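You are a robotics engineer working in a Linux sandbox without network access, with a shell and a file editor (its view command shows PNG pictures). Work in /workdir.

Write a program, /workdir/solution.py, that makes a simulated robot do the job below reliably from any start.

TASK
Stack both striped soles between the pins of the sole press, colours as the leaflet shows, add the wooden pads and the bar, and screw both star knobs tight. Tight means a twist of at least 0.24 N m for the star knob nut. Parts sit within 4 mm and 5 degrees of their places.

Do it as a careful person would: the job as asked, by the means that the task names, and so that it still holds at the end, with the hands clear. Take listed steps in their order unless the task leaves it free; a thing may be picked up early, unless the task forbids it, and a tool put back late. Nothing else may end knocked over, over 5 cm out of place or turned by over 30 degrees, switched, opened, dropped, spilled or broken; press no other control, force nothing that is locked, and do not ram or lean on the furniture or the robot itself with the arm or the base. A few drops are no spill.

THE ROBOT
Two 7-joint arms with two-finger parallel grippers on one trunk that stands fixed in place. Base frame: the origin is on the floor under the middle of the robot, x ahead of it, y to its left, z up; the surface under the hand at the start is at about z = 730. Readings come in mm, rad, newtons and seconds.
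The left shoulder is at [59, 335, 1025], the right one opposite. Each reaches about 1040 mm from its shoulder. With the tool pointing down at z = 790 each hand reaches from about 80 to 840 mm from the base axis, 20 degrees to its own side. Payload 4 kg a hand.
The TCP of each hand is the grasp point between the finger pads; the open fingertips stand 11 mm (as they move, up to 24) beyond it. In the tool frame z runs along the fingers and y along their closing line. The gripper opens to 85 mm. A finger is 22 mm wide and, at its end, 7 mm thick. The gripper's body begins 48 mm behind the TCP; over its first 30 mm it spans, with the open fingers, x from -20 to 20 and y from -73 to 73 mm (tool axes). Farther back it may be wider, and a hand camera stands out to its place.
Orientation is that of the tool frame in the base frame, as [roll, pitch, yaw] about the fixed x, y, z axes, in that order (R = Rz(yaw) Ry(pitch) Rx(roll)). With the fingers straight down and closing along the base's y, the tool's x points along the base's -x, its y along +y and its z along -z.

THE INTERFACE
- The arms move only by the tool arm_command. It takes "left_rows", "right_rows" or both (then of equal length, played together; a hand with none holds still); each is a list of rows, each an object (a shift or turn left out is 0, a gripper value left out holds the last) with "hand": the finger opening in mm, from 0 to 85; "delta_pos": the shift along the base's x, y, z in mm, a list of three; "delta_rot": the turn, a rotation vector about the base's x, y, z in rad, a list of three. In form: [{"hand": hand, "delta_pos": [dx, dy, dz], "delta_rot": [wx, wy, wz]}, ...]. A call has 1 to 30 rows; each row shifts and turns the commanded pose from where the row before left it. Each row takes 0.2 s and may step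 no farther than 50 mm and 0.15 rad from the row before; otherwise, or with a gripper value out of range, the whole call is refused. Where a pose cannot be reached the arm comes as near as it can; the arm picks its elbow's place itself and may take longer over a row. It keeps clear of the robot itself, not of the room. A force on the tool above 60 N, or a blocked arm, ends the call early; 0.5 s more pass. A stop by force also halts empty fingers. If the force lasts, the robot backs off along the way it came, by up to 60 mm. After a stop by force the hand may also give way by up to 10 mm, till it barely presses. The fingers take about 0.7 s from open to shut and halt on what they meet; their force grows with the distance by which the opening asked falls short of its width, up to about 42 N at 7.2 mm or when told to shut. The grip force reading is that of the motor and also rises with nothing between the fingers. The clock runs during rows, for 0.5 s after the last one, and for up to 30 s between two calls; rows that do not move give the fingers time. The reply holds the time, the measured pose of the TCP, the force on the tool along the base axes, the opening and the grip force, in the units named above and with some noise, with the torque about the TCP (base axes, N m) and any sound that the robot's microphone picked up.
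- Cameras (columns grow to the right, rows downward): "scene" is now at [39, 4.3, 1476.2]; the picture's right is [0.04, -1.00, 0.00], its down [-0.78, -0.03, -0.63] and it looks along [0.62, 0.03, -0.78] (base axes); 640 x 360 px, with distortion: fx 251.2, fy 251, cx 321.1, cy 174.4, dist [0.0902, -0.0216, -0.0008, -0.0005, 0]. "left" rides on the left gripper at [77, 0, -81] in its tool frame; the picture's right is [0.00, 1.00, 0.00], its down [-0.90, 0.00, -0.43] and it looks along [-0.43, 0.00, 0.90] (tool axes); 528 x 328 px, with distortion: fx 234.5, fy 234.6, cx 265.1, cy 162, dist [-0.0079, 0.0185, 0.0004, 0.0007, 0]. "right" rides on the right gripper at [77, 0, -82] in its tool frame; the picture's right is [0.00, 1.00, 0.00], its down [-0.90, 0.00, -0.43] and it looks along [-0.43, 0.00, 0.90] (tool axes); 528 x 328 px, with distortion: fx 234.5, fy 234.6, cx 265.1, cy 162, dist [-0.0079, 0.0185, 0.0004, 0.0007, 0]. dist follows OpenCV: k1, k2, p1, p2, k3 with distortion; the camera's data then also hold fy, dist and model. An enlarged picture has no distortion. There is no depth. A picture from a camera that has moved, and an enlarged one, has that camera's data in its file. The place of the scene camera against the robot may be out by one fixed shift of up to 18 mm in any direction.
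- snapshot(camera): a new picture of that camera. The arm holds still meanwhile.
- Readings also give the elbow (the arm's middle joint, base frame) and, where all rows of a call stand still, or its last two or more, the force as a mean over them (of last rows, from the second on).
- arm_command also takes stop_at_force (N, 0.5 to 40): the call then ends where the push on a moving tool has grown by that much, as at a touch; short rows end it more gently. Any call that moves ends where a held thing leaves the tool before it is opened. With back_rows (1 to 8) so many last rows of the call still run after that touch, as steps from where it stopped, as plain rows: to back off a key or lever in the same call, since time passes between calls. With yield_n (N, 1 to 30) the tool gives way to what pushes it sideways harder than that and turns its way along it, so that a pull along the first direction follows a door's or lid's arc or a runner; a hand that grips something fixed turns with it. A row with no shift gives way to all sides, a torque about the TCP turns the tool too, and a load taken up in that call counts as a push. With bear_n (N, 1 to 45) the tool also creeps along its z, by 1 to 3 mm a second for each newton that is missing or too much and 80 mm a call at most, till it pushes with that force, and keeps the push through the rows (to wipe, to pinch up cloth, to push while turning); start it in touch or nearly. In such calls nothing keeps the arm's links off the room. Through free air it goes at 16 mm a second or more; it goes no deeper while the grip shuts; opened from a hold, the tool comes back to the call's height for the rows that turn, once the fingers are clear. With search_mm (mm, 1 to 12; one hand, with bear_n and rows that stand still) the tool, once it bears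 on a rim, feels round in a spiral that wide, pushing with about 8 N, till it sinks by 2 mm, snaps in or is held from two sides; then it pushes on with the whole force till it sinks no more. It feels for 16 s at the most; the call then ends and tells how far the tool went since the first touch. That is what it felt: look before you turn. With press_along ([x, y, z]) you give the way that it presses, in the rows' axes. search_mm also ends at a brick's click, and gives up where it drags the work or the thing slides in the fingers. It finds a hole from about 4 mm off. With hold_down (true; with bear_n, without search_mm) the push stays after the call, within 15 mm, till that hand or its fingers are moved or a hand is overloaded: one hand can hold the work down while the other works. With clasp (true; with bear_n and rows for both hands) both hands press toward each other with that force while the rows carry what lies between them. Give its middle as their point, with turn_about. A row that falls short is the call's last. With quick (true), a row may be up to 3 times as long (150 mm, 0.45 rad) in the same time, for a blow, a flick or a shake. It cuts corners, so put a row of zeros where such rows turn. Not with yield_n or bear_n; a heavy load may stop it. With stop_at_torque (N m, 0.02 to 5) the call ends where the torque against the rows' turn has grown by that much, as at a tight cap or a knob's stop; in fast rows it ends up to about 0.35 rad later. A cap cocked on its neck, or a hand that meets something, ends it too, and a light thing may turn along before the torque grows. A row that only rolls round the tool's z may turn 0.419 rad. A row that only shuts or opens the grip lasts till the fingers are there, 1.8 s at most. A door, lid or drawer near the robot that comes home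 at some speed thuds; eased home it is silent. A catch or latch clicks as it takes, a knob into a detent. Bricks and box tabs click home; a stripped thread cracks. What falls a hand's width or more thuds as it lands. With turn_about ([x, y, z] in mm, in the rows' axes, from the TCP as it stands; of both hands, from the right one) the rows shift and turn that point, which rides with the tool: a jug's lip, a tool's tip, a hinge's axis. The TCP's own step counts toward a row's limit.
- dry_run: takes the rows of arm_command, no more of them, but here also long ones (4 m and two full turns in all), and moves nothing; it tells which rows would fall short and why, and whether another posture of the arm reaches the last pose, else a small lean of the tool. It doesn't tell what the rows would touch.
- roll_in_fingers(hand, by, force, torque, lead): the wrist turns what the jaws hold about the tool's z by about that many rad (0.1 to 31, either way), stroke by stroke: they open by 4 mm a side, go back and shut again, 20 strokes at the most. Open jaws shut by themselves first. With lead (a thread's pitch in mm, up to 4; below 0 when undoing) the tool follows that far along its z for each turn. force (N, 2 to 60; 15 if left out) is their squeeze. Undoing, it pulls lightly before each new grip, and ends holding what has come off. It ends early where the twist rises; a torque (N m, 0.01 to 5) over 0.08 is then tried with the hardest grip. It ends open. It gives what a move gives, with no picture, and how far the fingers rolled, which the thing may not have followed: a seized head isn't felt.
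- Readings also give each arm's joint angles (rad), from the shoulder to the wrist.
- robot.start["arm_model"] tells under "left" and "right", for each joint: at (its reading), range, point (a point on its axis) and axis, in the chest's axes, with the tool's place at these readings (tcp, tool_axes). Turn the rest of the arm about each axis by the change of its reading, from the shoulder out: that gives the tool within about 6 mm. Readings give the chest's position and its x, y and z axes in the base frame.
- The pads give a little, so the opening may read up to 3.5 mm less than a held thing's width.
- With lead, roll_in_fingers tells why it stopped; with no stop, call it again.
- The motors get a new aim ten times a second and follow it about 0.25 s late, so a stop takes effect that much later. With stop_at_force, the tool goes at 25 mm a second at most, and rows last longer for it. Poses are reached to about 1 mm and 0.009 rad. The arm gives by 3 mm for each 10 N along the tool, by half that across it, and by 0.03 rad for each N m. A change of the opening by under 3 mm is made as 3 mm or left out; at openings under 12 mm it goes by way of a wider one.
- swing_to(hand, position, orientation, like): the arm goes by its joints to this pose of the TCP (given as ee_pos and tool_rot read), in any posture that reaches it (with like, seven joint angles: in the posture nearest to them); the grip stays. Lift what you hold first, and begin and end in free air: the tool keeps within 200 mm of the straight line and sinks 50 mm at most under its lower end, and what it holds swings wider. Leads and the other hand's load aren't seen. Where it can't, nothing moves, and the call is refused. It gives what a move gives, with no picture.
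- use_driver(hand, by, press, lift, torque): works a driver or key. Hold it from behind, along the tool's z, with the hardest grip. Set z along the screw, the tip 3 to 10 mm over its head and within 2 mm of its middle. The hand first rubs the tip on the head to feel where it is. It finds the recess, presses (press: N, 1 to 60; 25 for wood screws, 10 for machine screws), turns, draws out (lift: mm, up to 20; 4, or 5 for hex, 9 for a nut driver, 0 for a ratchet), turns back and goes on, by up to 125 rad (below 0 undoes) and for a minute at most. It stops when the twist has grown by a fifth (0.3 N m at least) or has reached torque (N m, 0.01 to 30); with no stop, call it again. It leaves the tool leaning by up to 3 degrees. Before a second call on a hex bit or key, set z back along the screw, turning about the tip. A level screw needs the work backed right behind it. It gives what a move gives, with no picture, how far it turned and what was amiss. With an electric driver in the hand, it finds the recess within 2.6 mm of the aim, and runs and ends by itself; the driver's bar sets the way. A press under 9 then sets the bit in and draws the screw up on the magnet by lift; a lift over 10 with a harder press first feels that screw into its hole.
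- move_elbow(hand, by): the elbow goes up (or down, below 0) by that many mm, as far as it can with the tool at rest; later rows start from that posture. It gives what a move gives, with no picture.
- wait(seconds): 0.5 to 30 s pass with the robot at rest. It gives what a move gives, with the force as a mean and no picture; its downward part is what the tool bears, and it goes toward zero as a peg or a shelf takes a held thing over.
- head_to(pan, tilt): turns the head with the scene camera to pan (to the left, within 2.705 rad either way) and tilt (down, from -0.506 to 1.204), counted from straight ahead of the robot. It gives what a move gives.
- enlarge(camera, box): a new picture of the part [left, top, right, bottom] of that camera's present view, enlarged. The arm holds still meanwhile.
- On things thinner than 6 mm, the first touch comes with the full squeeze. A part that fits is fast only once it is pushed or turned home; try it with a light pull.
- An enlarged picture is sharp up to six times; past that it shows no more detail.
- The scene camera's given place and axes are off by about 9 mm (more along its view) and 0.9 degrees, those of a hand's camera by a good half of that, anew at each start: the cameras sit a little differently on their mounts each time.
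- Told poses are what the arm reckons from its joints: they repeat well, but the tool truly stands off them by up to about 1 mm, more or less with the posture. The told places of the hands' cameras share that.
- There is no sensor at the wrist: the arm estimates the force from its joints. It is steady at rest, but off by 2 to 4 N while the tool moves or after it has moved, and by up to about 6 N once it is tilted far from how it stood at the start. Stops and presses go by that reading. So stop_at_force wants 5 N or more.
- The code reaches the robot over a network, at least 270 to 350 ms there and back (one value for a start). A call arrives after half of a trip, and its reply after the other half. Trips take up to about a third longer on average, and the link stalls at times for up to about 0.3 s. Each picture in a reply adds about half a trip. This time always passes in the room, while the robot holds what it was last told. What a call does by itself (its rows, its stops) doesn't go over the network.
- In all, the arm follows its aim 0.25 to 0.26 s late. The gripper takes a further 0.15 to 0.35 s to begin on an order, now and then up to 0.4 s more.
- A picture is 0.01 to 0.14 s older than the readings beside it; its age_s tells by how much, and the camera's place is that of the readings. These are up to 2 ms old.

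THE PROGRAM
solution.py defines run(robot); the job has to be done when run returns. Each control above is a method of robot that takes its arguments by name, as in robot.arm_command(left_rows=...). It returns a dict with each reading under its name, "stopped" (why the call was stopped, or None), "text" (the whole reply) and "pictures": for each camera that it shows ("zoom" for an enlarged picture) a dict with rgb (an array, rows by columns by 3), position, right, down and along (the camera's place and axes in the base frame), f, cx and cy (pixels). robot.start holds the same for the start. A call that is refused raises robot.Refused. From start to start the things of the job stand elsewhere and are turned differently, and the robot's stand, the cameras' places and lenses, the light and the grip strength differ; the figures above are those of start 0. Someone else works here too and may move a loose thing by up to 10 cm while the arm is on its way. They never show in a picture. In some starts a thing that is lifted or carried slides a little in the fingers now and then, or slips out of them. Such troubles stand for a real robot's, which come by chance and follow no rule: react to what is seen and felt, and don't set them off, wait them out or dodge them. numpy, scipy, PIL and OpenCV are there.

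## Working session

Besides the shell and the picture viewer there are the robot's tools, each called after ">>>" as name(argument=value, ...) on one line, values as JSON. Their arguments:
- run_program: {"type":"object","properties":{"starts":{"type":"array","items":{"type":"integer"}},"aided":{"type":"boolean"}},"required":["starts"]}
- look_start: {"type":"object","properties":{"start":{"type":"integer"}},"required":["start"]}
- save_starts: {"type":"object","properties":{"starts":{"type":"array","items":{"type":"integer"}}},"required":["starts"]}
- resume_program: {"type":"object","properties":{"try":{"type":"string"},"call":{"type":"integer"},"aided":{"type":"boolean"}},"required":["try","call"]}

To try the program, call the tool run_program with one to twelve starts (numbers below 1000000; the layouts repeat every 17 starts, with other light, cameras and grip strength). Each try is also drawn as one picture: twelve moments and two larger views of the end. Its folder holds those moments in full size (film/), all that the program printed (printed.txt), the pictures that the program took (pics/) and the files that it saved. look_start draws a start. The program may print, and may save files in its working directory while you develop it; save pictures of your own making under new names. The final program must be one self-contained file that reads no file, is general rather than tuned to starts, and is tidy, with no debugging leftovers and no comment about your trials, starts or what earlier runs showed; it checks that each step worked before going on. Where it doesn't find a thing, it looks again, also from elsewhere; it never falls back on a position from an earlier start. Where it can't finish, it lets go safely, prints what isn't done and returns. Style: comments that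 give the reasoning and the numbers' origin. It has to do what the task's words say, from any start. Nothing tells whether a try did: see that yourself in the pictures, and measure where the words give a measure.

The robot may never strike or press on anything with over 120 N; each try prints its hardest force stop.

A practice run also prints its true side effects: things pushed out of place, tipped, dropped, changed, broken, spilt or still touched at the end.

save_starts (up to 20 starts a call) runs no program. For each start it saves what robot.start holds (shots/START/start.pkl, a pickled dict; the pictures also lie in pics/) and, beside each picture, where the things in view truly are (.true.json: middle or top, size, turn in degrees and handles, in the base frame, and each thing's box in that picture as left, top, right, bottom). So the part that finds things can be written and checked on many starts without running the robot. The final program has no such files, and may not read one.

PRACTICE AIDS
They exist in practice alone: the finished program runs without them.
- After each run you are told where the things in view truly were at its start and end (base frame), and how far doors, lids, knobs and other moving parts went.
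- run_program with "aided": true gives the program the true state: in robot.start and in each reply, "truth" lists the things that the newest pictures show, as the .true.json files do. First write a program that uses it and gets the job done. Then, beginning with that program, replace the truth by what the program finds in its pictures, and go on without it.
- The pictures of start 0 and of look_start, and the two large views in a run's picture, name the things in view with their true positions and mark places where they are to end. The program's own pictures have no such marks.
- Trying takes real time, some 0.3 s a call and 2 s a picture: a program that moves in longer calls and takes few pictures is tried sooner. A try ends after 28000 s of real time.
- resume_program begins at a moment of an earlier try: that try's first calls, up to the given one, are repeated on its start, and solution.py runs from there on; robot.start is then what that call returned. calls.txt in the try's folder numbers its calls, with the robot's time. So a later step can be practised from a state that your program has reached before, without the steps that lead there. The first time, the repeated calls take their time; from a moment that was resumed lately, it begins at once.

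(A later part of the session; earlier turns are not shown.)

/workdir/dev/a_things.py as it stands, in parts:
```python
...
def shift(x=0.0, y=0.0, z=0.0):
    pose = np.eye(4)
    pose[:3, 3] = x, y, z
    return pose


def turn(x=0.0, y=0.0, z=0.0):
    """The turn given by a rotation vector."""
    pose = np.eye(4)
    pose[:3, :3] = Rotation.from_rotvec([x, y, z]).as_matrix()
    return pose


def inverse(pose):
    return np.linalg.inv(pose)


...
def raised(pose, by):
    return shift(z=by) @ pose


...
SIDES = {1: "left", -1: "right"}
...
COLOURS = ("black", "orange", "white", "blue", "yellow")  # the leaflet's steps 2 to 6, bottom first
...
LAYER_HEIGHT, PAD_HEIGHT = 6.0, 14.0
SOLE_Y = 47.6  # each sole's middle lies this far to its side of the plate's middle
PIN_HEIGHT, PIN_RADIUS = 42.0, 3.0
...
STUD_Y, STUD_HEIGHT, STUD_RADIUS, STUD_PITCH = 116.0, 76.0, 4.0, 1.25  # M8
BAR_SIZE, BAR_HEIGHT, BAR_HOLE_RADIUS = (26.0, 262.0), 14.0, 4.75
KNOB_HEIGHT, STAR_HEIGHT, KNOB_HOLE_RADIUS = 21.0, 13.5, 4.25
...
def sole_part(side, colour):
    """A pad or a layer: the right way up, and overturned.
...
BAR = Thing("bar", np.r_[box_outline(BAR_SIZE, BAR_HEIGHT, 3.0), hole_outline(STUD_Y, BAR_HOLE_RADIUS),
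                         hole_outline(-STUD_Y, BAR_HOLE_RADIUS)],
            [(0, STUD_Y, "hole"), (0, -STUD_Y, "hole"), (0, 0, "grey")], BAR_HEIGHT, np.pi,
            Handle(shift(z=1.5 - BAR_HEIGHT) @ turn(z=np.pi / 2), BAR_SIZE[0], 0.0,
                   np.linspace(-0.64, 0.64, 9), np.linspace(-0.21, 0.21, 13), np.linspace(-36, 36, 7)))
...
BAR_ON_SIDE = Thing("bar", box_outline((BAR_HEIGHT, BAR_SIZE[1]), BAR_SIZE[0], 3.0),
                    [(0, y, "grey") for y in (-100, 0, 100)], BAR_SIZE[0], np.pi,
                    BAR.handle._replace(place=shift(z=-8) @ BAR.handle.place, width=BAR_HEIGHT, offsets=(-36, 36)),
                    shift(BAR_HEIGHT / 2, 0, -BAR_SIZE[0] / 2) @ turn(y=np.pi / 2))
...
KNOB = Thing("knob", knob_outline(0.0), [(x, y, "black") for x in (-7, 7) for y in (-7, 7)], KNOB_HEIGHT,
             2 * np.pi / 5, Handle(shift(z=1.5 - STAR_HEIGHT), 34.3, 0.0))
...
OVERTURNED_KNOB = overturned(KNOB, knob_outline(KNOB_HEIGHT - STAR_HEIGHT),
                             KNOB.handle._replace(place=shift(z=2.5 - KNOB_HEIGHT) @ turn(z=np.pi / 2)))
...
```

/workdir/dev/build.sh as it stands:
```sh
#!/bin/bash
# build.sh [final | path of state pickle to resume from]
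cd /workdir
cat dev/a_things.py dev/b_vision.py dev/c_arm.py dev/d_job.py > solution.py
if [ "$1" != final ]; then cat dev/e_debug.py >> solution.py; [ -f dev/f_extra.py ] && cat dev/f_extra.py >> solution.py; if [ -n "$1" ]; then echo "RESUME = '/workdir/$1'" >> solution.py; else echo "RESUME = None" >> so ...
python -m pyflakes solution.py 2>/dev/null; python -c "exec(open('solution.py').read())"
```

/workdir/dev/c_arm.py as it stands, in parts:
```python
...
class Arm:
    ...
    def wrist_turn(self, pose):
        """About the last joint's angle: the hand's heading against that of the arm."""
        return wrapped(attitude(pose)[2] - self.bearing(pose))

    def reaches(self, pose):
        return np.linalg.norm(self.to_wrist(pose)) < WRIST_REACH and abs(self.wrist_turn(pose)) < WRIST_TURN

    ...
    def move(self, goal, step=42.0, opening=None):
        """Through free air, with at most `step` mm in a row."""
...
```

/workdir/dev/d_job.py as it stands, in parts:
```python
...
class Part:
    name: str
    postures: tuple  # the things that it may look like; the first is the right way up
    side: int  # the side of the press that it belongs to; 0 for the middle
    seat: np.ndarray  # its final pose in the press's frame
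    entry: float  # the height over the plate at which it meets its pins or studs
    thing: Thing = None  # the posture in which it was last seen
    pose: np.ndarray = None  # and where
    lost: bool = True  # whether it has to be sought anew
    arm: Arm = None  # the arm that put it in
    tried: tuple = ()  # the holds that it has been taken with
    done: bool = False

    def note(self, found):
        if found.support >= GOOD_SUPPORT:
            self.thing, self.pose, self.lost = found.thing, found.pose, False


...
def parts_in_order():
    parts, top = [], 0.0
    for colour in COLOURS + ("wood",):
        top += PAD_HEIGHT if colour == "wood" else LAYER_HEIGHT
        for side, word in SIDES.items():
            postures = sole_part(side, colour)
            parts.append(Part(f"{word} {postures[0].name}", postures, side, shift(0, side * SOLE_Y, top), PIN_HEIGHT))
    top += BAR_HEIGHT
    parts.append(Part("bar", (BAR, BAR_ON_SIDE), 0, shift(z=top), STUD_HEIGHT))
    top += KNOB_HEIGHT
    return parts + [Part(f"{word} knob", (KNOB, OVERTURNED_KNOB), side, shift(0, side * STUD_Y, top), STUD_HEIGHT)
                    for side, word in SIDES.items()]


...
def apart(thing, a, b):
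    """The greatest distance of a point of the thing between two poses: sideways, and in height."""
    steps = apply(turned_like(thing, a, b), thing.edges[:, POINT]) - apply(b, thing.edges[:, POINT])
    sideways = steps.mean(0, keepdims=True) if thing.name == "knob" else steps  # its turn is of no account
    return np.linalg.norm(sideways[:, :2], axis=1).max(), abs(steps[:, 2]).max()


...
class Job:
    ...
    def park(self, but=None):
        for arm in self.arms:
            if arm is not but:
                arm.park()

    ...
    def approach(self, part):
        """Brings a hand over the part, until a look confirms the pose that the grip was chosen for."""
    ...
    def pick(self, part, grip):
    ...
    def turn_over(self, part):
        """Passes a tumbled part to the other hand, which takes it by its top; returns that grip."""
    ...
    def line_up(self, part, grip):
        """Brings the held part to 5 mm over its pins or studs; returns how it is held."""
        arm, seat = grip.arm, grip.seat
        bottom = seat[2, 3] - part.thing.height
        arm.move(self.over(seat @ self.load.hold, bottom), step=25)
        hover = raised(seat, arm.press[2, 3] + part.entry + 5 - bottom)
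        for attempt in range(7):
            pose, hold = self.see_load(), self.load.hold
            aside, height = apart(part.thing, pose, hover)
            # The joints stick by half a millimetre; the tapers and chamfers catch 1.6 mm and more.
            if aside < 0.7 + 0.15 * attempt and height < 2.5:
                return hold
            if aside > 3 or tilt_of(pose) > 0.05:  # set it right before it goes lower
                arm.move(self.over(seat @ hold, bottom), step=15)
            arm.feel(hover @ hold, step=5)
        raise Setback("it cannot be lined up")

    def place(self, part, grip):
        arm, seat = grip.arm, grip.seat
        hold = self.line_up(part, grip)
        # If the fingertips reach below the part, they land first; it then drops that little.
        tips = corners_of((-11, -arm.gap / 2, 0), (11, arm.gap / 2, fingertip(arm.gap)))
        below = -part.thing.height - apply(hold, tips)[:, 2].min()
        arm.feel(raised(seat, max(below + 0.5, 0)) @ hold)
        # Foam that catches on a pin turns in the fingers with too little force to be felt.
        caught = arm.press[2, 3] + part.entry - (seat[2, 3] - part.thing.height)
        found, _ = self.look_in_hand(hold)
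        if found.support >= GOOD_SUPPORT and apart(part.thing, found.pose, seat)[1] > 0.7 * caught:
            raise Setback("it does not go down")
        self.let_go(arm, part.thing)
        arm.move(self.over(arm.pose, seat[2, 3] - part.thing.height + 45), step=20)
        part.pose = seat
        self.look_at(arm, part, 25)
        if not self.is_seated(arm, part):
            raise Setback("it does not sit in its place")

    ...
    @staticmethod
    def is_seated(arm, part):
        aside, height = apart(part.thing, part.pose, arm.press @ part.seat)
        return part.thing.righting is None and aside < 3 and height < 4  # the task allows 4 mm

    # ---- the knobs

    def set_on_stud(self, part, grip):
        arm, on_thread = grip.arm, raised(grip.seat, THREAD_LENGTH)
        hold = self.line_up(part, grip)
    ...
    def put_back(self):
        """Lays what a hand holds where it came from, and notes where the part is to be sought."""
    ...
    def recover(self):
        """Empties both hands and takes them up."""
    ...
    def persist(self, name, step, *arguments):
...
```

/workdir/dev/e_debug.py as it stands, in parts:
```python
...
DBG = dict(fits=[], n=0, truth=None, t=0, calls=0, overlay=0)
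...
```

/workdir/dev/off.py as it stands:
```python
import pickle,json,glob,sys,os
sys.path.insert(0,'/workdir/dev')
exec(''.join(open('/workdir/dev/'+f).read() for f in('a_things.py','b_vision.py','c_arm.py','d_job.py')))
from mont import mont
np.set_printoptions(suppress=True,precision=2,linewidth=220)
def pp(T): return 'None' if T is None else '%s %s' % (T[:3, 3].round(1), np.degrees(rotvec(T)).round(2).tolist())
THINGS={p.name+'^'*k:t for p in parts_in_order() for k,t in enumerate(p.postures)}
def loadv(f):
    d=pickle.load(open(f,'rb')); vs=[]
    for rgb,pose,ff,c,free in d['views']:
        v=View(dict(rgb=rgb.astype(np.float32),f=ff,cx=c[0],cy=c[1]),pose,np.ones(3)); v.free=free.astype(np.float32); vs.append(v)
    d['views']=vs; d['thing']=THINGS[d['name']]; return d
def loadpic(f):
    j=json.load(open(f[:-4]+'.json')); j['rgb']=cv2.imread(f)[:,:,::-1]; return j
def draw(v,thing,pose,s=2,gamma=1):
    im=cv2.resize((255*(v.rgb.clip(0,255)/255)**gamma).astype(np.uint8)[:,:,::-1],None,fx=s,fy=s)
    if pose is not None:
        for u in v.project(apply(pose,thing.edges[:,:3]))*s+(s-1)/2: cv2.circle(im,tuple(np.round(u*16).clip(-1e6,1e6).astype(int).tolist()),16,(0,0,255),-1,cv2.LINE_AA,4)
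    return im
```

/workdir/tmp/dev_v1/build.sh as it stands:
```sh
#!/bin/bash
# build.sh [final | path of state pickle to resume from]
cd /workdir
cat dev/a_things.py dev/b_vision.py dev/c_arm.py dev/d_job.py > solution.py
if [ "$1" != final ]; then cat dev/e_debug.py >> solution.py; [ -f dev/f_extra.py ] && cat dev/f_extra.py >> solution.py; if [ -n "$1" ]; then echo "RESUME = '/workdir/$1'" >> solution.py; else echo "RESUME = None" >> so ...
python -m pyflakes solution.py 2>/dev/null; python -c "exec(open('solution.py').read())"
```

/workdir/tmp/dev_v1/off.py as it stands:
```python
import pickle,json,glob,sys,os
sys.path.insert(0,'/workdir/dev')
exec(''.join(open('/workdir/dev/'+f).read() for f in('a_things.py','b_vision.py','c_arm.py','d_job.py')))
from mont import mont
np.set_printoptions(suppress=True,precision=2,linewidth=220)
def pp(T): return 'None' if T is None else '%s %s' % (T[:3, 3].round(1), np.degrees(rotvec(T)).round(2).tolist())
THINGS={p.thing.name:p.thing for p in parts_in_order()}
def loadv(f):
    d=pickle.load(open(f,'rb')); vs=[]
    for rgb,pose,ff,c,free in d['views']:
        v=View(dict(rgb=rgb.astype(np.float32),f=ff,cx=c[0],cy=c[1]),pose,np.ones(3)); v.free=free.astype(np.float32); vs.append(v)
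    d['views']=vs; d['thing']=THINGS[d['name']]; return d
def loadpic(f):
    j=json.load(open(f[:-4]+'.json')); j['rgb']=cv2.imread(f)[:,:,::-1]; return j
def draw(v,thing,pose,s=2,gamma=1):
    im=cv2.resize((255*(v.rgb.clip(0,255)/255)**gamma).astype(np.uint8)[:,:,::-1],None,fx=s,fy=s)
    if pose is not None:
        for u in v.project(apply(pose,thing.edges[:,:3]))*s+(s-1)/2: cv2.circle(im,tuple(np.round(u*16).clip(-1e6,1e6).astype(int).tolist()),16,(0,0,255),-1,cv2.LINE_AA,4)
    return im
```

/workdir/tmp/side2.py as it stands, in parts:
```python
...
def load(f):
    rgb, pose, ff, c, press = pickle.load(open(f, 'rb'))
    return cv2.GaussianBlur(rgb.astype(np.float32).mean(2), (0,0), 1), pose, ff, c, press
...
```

```bash
cd /workdir && python - <<'E'
import re
p='dev/d_job.py'; s=open(p).read()
def rep(a,b):
    global s
    assert s.count(a)==1,(a,s.count(a)); s=s.replace(a,b)
rep("    entry: float  # the height over the plate at which it meets its pins or studs\n","    drop: float  # how far it goes down along its pins or studs\n")
rep('''    parts, top = [], 0.0
    for colour in COLOURS + ("wood",):
        top += PAD_HEIGHT if colour == "wood" else LAYER_HEIGHT
        for side, word in SIDES.items():
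            postures = sole_part(side, colour)
            parts.append(Part(f"{word} {postures[0].name}", postures, side, shift(0, side * SOLE_Y, top), PIN_HEIGHT))
    top += BAR_HEIGHT
    parts.append(Part("bar", (BAR, BAR_ON_SIDE), 0, shift(z=top), STUD_HEIGHT))
    top += KNOB_HEIGHT
    return parts + [Part(f"{word} knob", (KNOB, OVERTURNED_KNOB), side, shift(0, side * STUD_Y, top), STUD_HEIGHT)
                    for side, word in SIDES.items()]
''','''    parts, stack = [], 0.0

    def add(postures, side, y, entry):
        thing = postures[0]
        name = f"{SIDES[side]} {thing.name}" if side else thing.name
        parts.append(Part(name, postures, side, shift(0, side * y, stack + thing.height), entry - stack))

    for colour in COLOURS + ("wood",):
        for side in SIDES:
            add(sole_part(side, colour), side, SOLE_Y, PIN_HEIGHT)
        stack = parts[-1].seat[2, 3]
    add((BAR, BAR_ON_SIDE), 0, 0.0, STUD_HEIGHT)
    stack += BAR_HEIGHT
    for side in SIDES:
        add((KNOB, OVERTURNED_KNOB), side, STUD_Y, STUD_HEIGHT)
    return parts
''')
rep("        hover = raised(seat, arm.press[2, 3] + part.entry + 5 - bottom)\n","        hover = raised(seat, part.drop + 5)\n")
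rep("        caught = arm.press[2, 3] + part.entry - (seat[2, 3] - part.thing.height)\n","")
rep("> 0.7 * caught:","> 0.7 * part.drop:")
rep('''    def is_seated(arm, part):
        aside, height = apart(part.thing, part.pose, arm.press @ part.seat)
        return part.thing.righting is None and aside < 3 and height < 4  # the task allows 4 mm
''','''    def is_seated(arm, part):
        """Within the task's 4 mm, and not caught on top of a pin or a stud.

        What is not caught lies flat, though its own shadow may make its outline look tilted.
        """
        aside, height = apart(part.thing, part.pose, arm.press @ part.seat)
        return part.thing.righting is None and aside < 4 and height < 0.4 * part.drop
''')
open(p,'w').write(s)
E
cat > dev/f_extra.py <<'E'

def truth_of(job, part):
    job.robot.snapshot(camera='scene')
    ts = [t for t in DBG['truth'] if part.thing.name in t['name']]
    others = [p.pose for p in job.parts if p.thing.name == part.thing.name and p is not part]
    ts = [t for t in ts if all(np.linalg.norm(np.array(t['centre'][:2]) - o[:2, 3]) > 6 for o in others)]
    return ts[0] if ts else None
def lay(self, part, giving, taking, drop):
    """hack: hand the part over so that it is laid down tumbled"""
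    keep = part.postures, part.seat, part.side
    grip = self.approach(part); home = part.pose; self.pick(part, grip)
    part.thing = giving; part.postures = (taking,); part.seat = shift(-60, 0, 60); part.side = 0
    try: self.turn_over(part)
    finally: part.postures, part.seat, part.side = keep
    arm = self.load.arm
    home = shift(self.press[0, 3] - 135, np.clip(home[1, 3], self.press[1, 3] - 30, self.press[1, 3] + 30), home[2, 3]) if giving.name == 'knob' else raised(home, drop)
    opts = [home @ turn(z=a) for a in (np.arange(0, 6.28, 0.2) if giving.name == 'knob' else (0, np.pi))]
    opts = [o for o in opts if arm.reaches(raised(o, 110) @ self.load.hold)]
    home = min(opts, key=lambda o: abs(arm.wrist_turn(o @ self.load.hold)) + 3 * (giving.name == 'knob') * abs((o @ self.load.hold)[0, 1]))
    self.load = self.load._replace(home=home)
    arm.move(raised(self.load.home, 110) @ self.load.hold)
    self.put_back(); self.recover(); self.park(); part.thing = part.postures[0]; part.lost = True
    print('LAID', truth_of(self, part))
def do(self):
    self.persist("press", self.find_press)
    self.persist("survey", self.survey, self.parts)
    bar, left, right = self.parts[-3:]
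    for part in self.parts[10:12]:
        part.seat = raised(part.seat, -30); part.drop += 30; self.add(part)
    for p in self.parts[-3:]: p.seat = raised(p.seat, -30 * (p is bar)); p.drop += 30 * (p is bar)
    try:
        lay(self, bar, BAR._replace(righting=inverse(BAR_ON_SIDE.righting)), BAR_ON_SIDE._replace(righting=None), 12)
    except Setback as e: print('test bar', e); self.recover()
    try: self.persist(bar.name, self.put_in, bar); self.recover(); self.park(); print('SET', truth_of(self, bar))
    except Failure as e: print('test bar', e); self.recover()
    for part in (left, right):
        try:
            lay(self, part, KNOB._replace(righting=shift(z=-21) @ turn(x=np.pi) @ turn(z=np.pi / 2)), OVERTURNED_KNOB._replace(righting=None, handle=KNOB.handle._replace(place=shift(z=-18.5))), 0)
        except Setback as e: print('test knob', e); self.recover()
        try: self.persist(part.name, self.put_in, part); self.recover(); self.park(); print('SET', truth_of(self, part))
        except Failure as e: print('test knob', e); self.recover()
Job.do = do
E
dev/build.sh && python - <<'E'
exec(open('/workdir/dev/off.py').read())
for p in parts_in_order(): print(p.name,p.seat[:3,3],p.drop)
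E
```

```text
left black layer [ 0.  47.6  6. ] 42.0
right black layer [  0.  -47.6   6. ] 42.0
left orange layer [ 0.  47.6 12. ] 36.0
right orange layer [  0.  -47.6  12. ] 36.0
left white layer [ 0.  47.6 18. ] 30.0
right white layer [  0.  -47.6  18. ] 30.0
left blue layer [ 0.  47.6 24. ] 24.0
right blue layer [  0.  -47.6  24. ] 24.0
left yellow layer [ 0.  47.6 30. ] 18.0
right yellow layer [  0.  -47.6  30. ] 18.0
left pad [ 0.  47.6 44. ] 12.0
right pad [  0.  -47.6  44. ] 12.0
bar [ 0.  0. 58.] 32.0
left knob [  0. 116.  79.] 18.0
right knob [   0. -116.   79.] 18.0
```

>>> run_program(starts=[7,2,9,16], aided=true)

```text
start 7: the program ran to its end; ended at 1259 s after 464 calls; force stops 0; side effects: none; picture: runs/036_start7/film.png
truly, at the start (base frame, mm): black sole layer middle [633.0, 175.0, 745.0], turned 88.0 degrees; orange sole layer middle [456.0, 269.0, 745.0], turned 88.0 degrees; white sole layer middle [629.0, 87.0, 745.0], turned 88.0 degrees; blue sole layer middle [450.0, 93.0, 745.0], turned 88.0 degrees; yellow sole layer middle [636.0, 263.0, 745.0], turned 88.0 degrees; pressure pad middle [453.0, 181.0, 749.0], turned 88.0 degrees; black sole layer middle [441.0, -429.0, 745.0], turned -90.0 degrees; orange sole layer middle [620.0, -518.0, 745.0], turned -90.0 degrees; white sole layer middle [441.0, -341.0, 745.0], turned -90.0 degrees; blue sole layer middle [621.0, -430.0, 745.0], turned -90.0 degrees; yellow sole layer middle [440.0, -517.0, 745.0], turned -90.0 degrees; pressure pad middle [621.0, -342.0, 749.0], turned -90.0 degrees; press bar middle [683.0, -113.0, 737.0], turned -92.0 degrees; star knob nut middle [368.0, -224.0, 740.0], turned -84.0 degrees; star knob nut middle [436.0,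 -134.0, 740.0], turned 39.0 degrees; slatted rest middle [531.0, -430.0, 736.0], turned -90.0 degrees
truly, at the end (base frame, mm): black sole layer middle [633.0, 175.0, 745.0], turned 88.0 degrees; orange sole layer middle [456.0, 269.0, 745.0], turned 88.0 degrees; white sole layer middle [629.0, 87.0, 745.0], turned 88.0 degrees; blue sole layer middle [450.0, 93.0, 745.0], turned 88.0 degrees; yellow sole layer middle [636.0, 263.0, 745.0], turned 88.0 degrees; pressure pad middle [549.0, -72.0, 749.0], turned 90.0 degrees; black sole layer middle [441.0, -429.0, 745.0], turned -90.0 degrees; orange sole layer middle [620.0, -518.0, 745.0], turned -90.0 degrees; white sole layer middle [441.0, -341.0, 745.0], turned -90.0 degrees; blue sole layer middle [621.0, -430.0, 745.0], turned -90.0 degrees; yellow sole layer middle [440.0, -517.0, 745.0], turned -90.0 degrees; pressure pad middle [549.0, -167.0, 749.0], turned -90.0 degrees; press bar middle [695.0, -112.0, 737.0], turned -92.0 degrees; star knob nut middle [550.0, -4.0, 818.0], turned 143.0 degrees; star knob nut middle [550.0, -236.0, 817.0], turned -143.0 degrees; slatted rest middle [531.0, -430.0, 736.0], turned -90.0 degrees
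175.0, 745.0], 88.0, 180), ('orange', [456.0, 269.0, 745.0], 88.0, 180), ('white', [629.0, 87.0, 745.0], 88.0, 180), ('blue', [450.0, 93.0, 745.0], 88.0, 180), ('yellow', [636.0, 263.0, 745.0], 88.0, 180), ('pressure', [549.0, -72.0, 749.0], 90.0, 180), ('black', [441.0, -429.0, 745.0], -90.0, 0), ('orange', [620.0, -518.0, 745.0], -90.0, 0), ('white', [441.0, -341.0, 745.0], -90.0, 0), ('blue', [621.0, -430.0, 745.0], -90.0, 0), ('yellow', [440.0, -517.0, 745.0], -90.0, 0), ('pressure', [549.0, -167.0, 749.0], -90.0, 0), ('press', [695.0, -112.0, 737.0], -92.0, 0), ('star', [550.0, -4.0, 818.0], 143.0, 0), ('star', [550.0, -236.0, 817.0], -143.0, 0)]
                                                                                                                                                                                                       
                                                                                                                                                                                                       
                                                                                                                                                                                                       
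                                                                                                                                                                                                       
                                                                                                                                                                                                       
                                                                                                                                                                                                       
                                                                                                                                                                                                       
                                                                                                                                                                                                       
                                                                                                                                                                                                       
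END calls 464 t 1257.5 cpu 58.981334123

start 2: the program ran to its end; ended at 1025 s after 411 calls; force stops 0; side effects: none; picture: runs/036_start2/film.png
truly, at the start (base frame, mm): black sole layer middle [671.0, 278.0, 745.0], turned 89.0 degrees; orange sole layer middle [493.0, 370.0, 745.0], turned 89.0 degrees; white sole layer middle [669.0, 190.0, 745.0], turned 89.0 degrees; blue sole layer middle [489.0, 194.0, 745.0], turned 89.0 degrees; yellow sole layer middle [673.0, 366.0, 745.0], turned 89.0 degrees; pressure pad middle [491.0, 282.0, 749.0], turned 89.0 degrees; black sole layer middle [502.0, -336.0, 745.0], turned -95.0 degrees; orange sole layer middle [673.0, -440.0, 745.0], turned -95.0 degrees; white sole layer middle [510.0, -248.0, 745.0], turned -95.0 degrees; blue sole layer middle [681.0, -352.0, 745.0], turned -95.0 degrees; yellow sole layer middle [494.0, -423.0, 745.0], turned -95.0 degrees; pressure pad middle [689.0, -264.0, 749.0], turned -95.0 degrees; press bar middle [740.0, -6.0, 737.0], turned -99.0 degrees; star knob nut middle [487.0, -148.0, 740.0], turned 59.0 degrees; star knob nut middle [473.0, -13.0, 740.0], turned -129.0 degrees; slatted rest middle [581.0, 280.0, 736.0], turned -91.0 degrees
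truly, at the end (base frame, mm): black sole layer middle [671.0, 278.0, 745.0], turned 89.0 degrees; orange sole layer middle [493.0, 370.0, 745.0], turned 89.0 degrees; white sole layer middle [669.0, 190.0, 745.0], turned 89.0 degrees; blue sole layer middle [489.0, 194.0, 745.0], turned 89.0 degrees; yellow sole layer middle [673.0, 366.0, 745.0], turned 89.0 degrees; pressure pad middle [599.0, 28.0, 749.0], turned 90.0 degrees; black sole layer middle [502.0, -336.0, 745.0], turned -95.0 degrees; orange sole layer middle [673.0, -440.0, 745.0], turned -95.0 degrees; white sole layer middle [510.0, -248.0, 745.0], turned -95.0 degrees; blue sole layer middle [681.0, -352.0, 745.0], turned -95.0 degrees; yellow sole layer middle [494.0, -423.0, 745.0], turned -95.0 degrees; pressure pad middle [599.0, -67.0, 749.0], turned -90.0 degrees; press bar middle [540.0, -19.0, 769.0], turned 91.0 degrees; star knob nut middle [600.0, -136.0, 817.0], turned 0.0 degrees; star knob nut middle [600.0, 96.0, 818.0], turned 1.0 degrees; header card middle [595.0, -608.0, 805.0], turned 0.0 degrees
1.0, 278.0, 745.0], 89.0, 180), ('orange', [493.0, 370.0, 745.0], 89.0, 180), ('white', [669.0, 190.0, 745.0], 89.0, 180), ('blue', [489.0, 194.0, 745.0], 89.0, 180), ('yellow', [673.0, 366.0, 745.0], 89.0, 180), ('pressure', [599.0, 28.0, 749.0], 90.0, 180), ('black', [502.0, -336.0, 745.0], -95.0, 0), ('orange', [673.0, -440.0, 745.0], -95.0, 0), ('white', [510.0, -248.0, 745.0], -95.0, 0), ('blue', [681.0, -352.0, 745.0], -95.0, 0), ('yellow', [494.0, -423.0, 745.0], -95.0, 0), ('pressure', [599.0, -67.0, 749.0], -90.0, 0), ('press', [540.0, -19.0, 769.0], 91.0, 90), ('star', [600.0, -136.0, 817.0], 0.0, 0), ('star', [600.0, 96.0, 818.0], 1.0, 0)]
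                                                                                                                                                                                                       
                                                                                                                                                                                                       
                                                                                                                                                                                                       
                                                                                                                                                                                                       
                                                                                                                                                                                                       
                                                                                                                                                                                                       
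                                                                                                                                                                                                       
                                                                                                                                                                                                       
                                                                                                                                                                                                       
END calls 411 t 1024.2 cpu 149.075740972

start 9: the program ran to its end; ended at 970 s after 390 calls; force stops 0; side effects: none; picture: runs/036_start9/film.png
truly, at the start (base frame, mm): black sole layer middle [696.0, 195.0, 745.0], turned 85.0 degrees; orange sole layer middle [525.0, 299.0, 745.0], turned 85.0 degrees; white sole layer middle [688.0, 107.0, 745.0], turned 85.0 degrees; blue sole layer middle [509.0, 124.0, 745.0], turned 85.0 degrees; yellow sole layer middle [704.0, 282.0, 745.0], turned 85.0 degrees; pressure pad middle [517.0, 211.0, 749.0], turned 85.0 degrees; black sole layer middle [519.0, -439.0, 745.0], turned -79.0 degrees; orange sole layer middle [712.0, -492.0, 745.0], turned -79.0 degrees; white sole layer middle [502.0, -352.0, 745.0], turned -79.0 degrees; blue sole layer middle [695.0, -405.0, 745.0], turned -79.0 degrees; yellow sole layer middle [535.0, -525.0, 745.0], turned -79.0 degrees; pressure pad middle [679.0, -319.0, 749.0], turned -79.0 degrees; press bar middle [718.0, -98.0, 737.0], turned -94.0 degrees; star knob nut middle [470.0, -152.0, 740.0], turned 98.0 degrees; star knob nut middle [455.0, -39.0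, 740.0], turned 55.0 degrees; slatted rest middle [607.0, 203.0, 736.0], turned -95.0 degrees
truly, at the end (base frame, mm): black sole layer middle [696.0, 195.0, 745.0], turned 85.0 degrees; orange sole layer middle [525.0, 299.0, 745.0], turned 85.0 degrees; white sole layer middle [688.0, 107.0, 745.0], turned 85.0 degrees; blue sole layer middle [509.0, 124.0, 745.0], turned 85.0 degrees; yellow sole layer middle [704.0, 282.0, 745.0], turned 85.0 degrees; pressure pad middle [600.0, -72.0, 749.0], turned 91.0 degrees; black sole layer middle [519.0, -439.0, 745.0], turned -79.0 degrees; orange sole layer middle [712.0, -491.0, 745.0], turned -79.0 degrees; white sole layer middle [502.0, -352.0, 745.0], turned -79.0 degrees; blue sole layer middle [695.0, -405.0, 745.0], turned -79.0 degrees; yellow sole layer middle [535.0, -525.0, 745.0], turned -79.0 degrees; pressure pad middle [600.0, -167.0, 749.0], turned -90.0 degrees; press bar middle [600.0, -120.0, 763.0], turned -90.0 degrees; star knob nut middle [600.0, -4.0, 818.0], turned -144.0 degrees; star knob nut middle [555.0, -114.0, 752.0], turned -161.0 degrees; slatted rest middle [607.0, -422.0, 736.0], turned -79.0 degrees
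0, 745.0], 85.0, 180), ('orange', [525.0, 299.0, 745.0], 85.0, 180), ('white', [688.0, 107.0, 745.0], 85.0, 180), ('blue', [509.0, 124.0, 745.0], 85.0, 180), ('yellow', [704.0, 282.0, 745.0], 85.0, 180), ('pressure', [600.0, -72.0, 749.0], 91.0, 180), ('black', [519.0, -439.0, 745.0], -79.0, 0), ('orange', [712.0, -491.0, 745.0], -79.0, 0), ('white', [502.0, -352.0, 745.0], -79.0, 0), ('blue', [695.0, -405.0, 745.0], -79.0, 0), ('yellow', [535.0, -525.0, 745.0], -79.0, 0), ('pressure', [600.0, -167.0, 749.0], -90.0, 0), ('press', [600.0, -120.0, 763.0], -90.0, 0), ('star', [600.0, -4.0, 818.0], -144.0, 0), ('star', [555.0, -114.0, 752.0], -161.0, 180)]
                                                                                                                                                                                                       
                                                                                                                                                                                                       
                                                                                                                                                                                                       
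                                                                                                                                                                                                       
                                                                                                                                                                                                       
                                                                                                                                                                                                       
                                                                                                                                                                                                       
                                                                                                                                                                                                       
                                                                                                                                                                                                       
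END calls 390 t 969.3 cpu 50.980281036

start 16: the program ran to its end; ended at 1383 s after 562 calls; force stops 0; side effects: none; picture: runs/036_start16/film.png
truly, at the start (base frame, mm): black sole layer middle [720.0, 269.0, 745.0], turned 88.0 degrees; orange sole layer middle [543.0, 364.0, 745.0], turned 88.0 degrees; white sole layer middle [716.0, 181.0, 745.0], turned 88.0 degrees; blue sole layer middle [537.0, 188.0, 745.0], turned 88.0 degrees; yellow sole layer middle [723.0, 357.0, 745.0], turned 88.0 degrees; pressure pad middle [540.0, 276.0, 749.0], turned 88.0 degrees; black sole layer middle [559.0, -366.0, 745.0], turned -79.0 degrees; orange sole layer middle [752.0, -418.0, 745.0], turned -79.0 degrees; white sole layer middle [542.0, -280.0, 745.0], turned -79.0 degrees; blue sole layer middle [735.0, -332.0, 745.0], turned -79.0 degrees; yellow sole layer middle [575.0, -453.0, 745.0], turned -79.0 degrees; pressure pad middle [718.0, -246.0, 749.0], turned -79.0 degrees; press bar middle [825.0, -29.0, 737.0], turned -96.0 degrees; star knob nut middle [491.0, -98.0, 740.0], turned -129.0 degrees; star knob nut middle [523.0, 38.0, 740.0], turned -9.0 degrees; slatted rest middle [630.0, 273.0, 736.0], turned -92.0 degrees
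truly, at the end (base frame, mm): black sole layer middle [720.0, 269.0, 745.0], turned 88.0 degrees; orange sole layer middle [543.0, 364.0, 745.0], turned 88.0 degrees; white sole layer middle [716.0, 181.0, 745.0], turned 88.0 degrees; blue sole layer middle [537.0, 188.0, 745.0], turned 88.0 degrees; yellow sole layer middle [723.0, 357.0, 745.0], turned 88.0 degrees; pressure pad middle [650.0, 28.0, 749.0], turned 90.0 degrees; black sole layer middle [559.0, -366.0, 745.0], turned -79.0 degrees; orange sole layer middle [752.0, -418.0, 745.0], turned -79.0 degrees; white sole layer middle [542.0, -280.0, 745.0], turned -79.0 degrees; blue sole layer middle [735.0, -332.0, 745.0], turned -79.0 degrees; yellow sole layer middle [575.0, -453.0, 745.0], turned -79.0 degrees; pressure pad middle [650.0, -67.0, 749.0], turned -90.0 degrees; press bar middle [649.0, -19.0, 763.0], turned -90.0 degrees; star knob nut middle [650.0, 95.0, 803.0], turned -1.0 degrees; star knob nut middle [650.0, -136.0, 781.0], turned -69.0 degrees; header card middle [645.0, -608.0, 805.0], turned 0.0 degrees
.0, 745.0], 88.0, 180), ('orange', [543.0, 364.0, 745.0], 88.0, 180), ('white', [716.0, 181.0, 745.0], 88.0, 180), ('blue', [537.0, 188.0, 745.0], 88.0, 180), ('yellow', [723.0, 357.0, 745.0], 88.0, 180), ('pressure', [650.0, 28.0, 749.0], 90.0, 180), ('black', [559.0, -366.0, 745.0], -79.0, 0), ('orange', [752.0, -418.0, 745.0], -79.0, 0), ('white', [542.0, -280.0, 745.0], -79.0, 0), ('blue', [735.0, -332.0, 745.0], -79.0, 0), ('yellow', [575.0, -453.0, 745.0], -79.0, 0), ('pressure', [650.0, -67.0, 749.0], -90.0, 0), ('press', [649.0, -19.0, 763.0], -90.0, 180), ('star', [650.0, 95.0, 803.0], -1.0, 180), ('star', [650.0, -136.0, 781.0], -69.0, 180)]
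                                                                                                                                                                                                       
                                                                                                                                                                                                       
                                                                                                                                                                                                       
                                                                                                                                                                                                       
                                                                                                                                                                                                       
                                                                                                                                                                                                       
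                                                                                                                                                                                                       
                                                                                                                                                                                                       
                                                                                                                                                                                                       
END calls 562 t 1382.6 cpu 52.828623148
```

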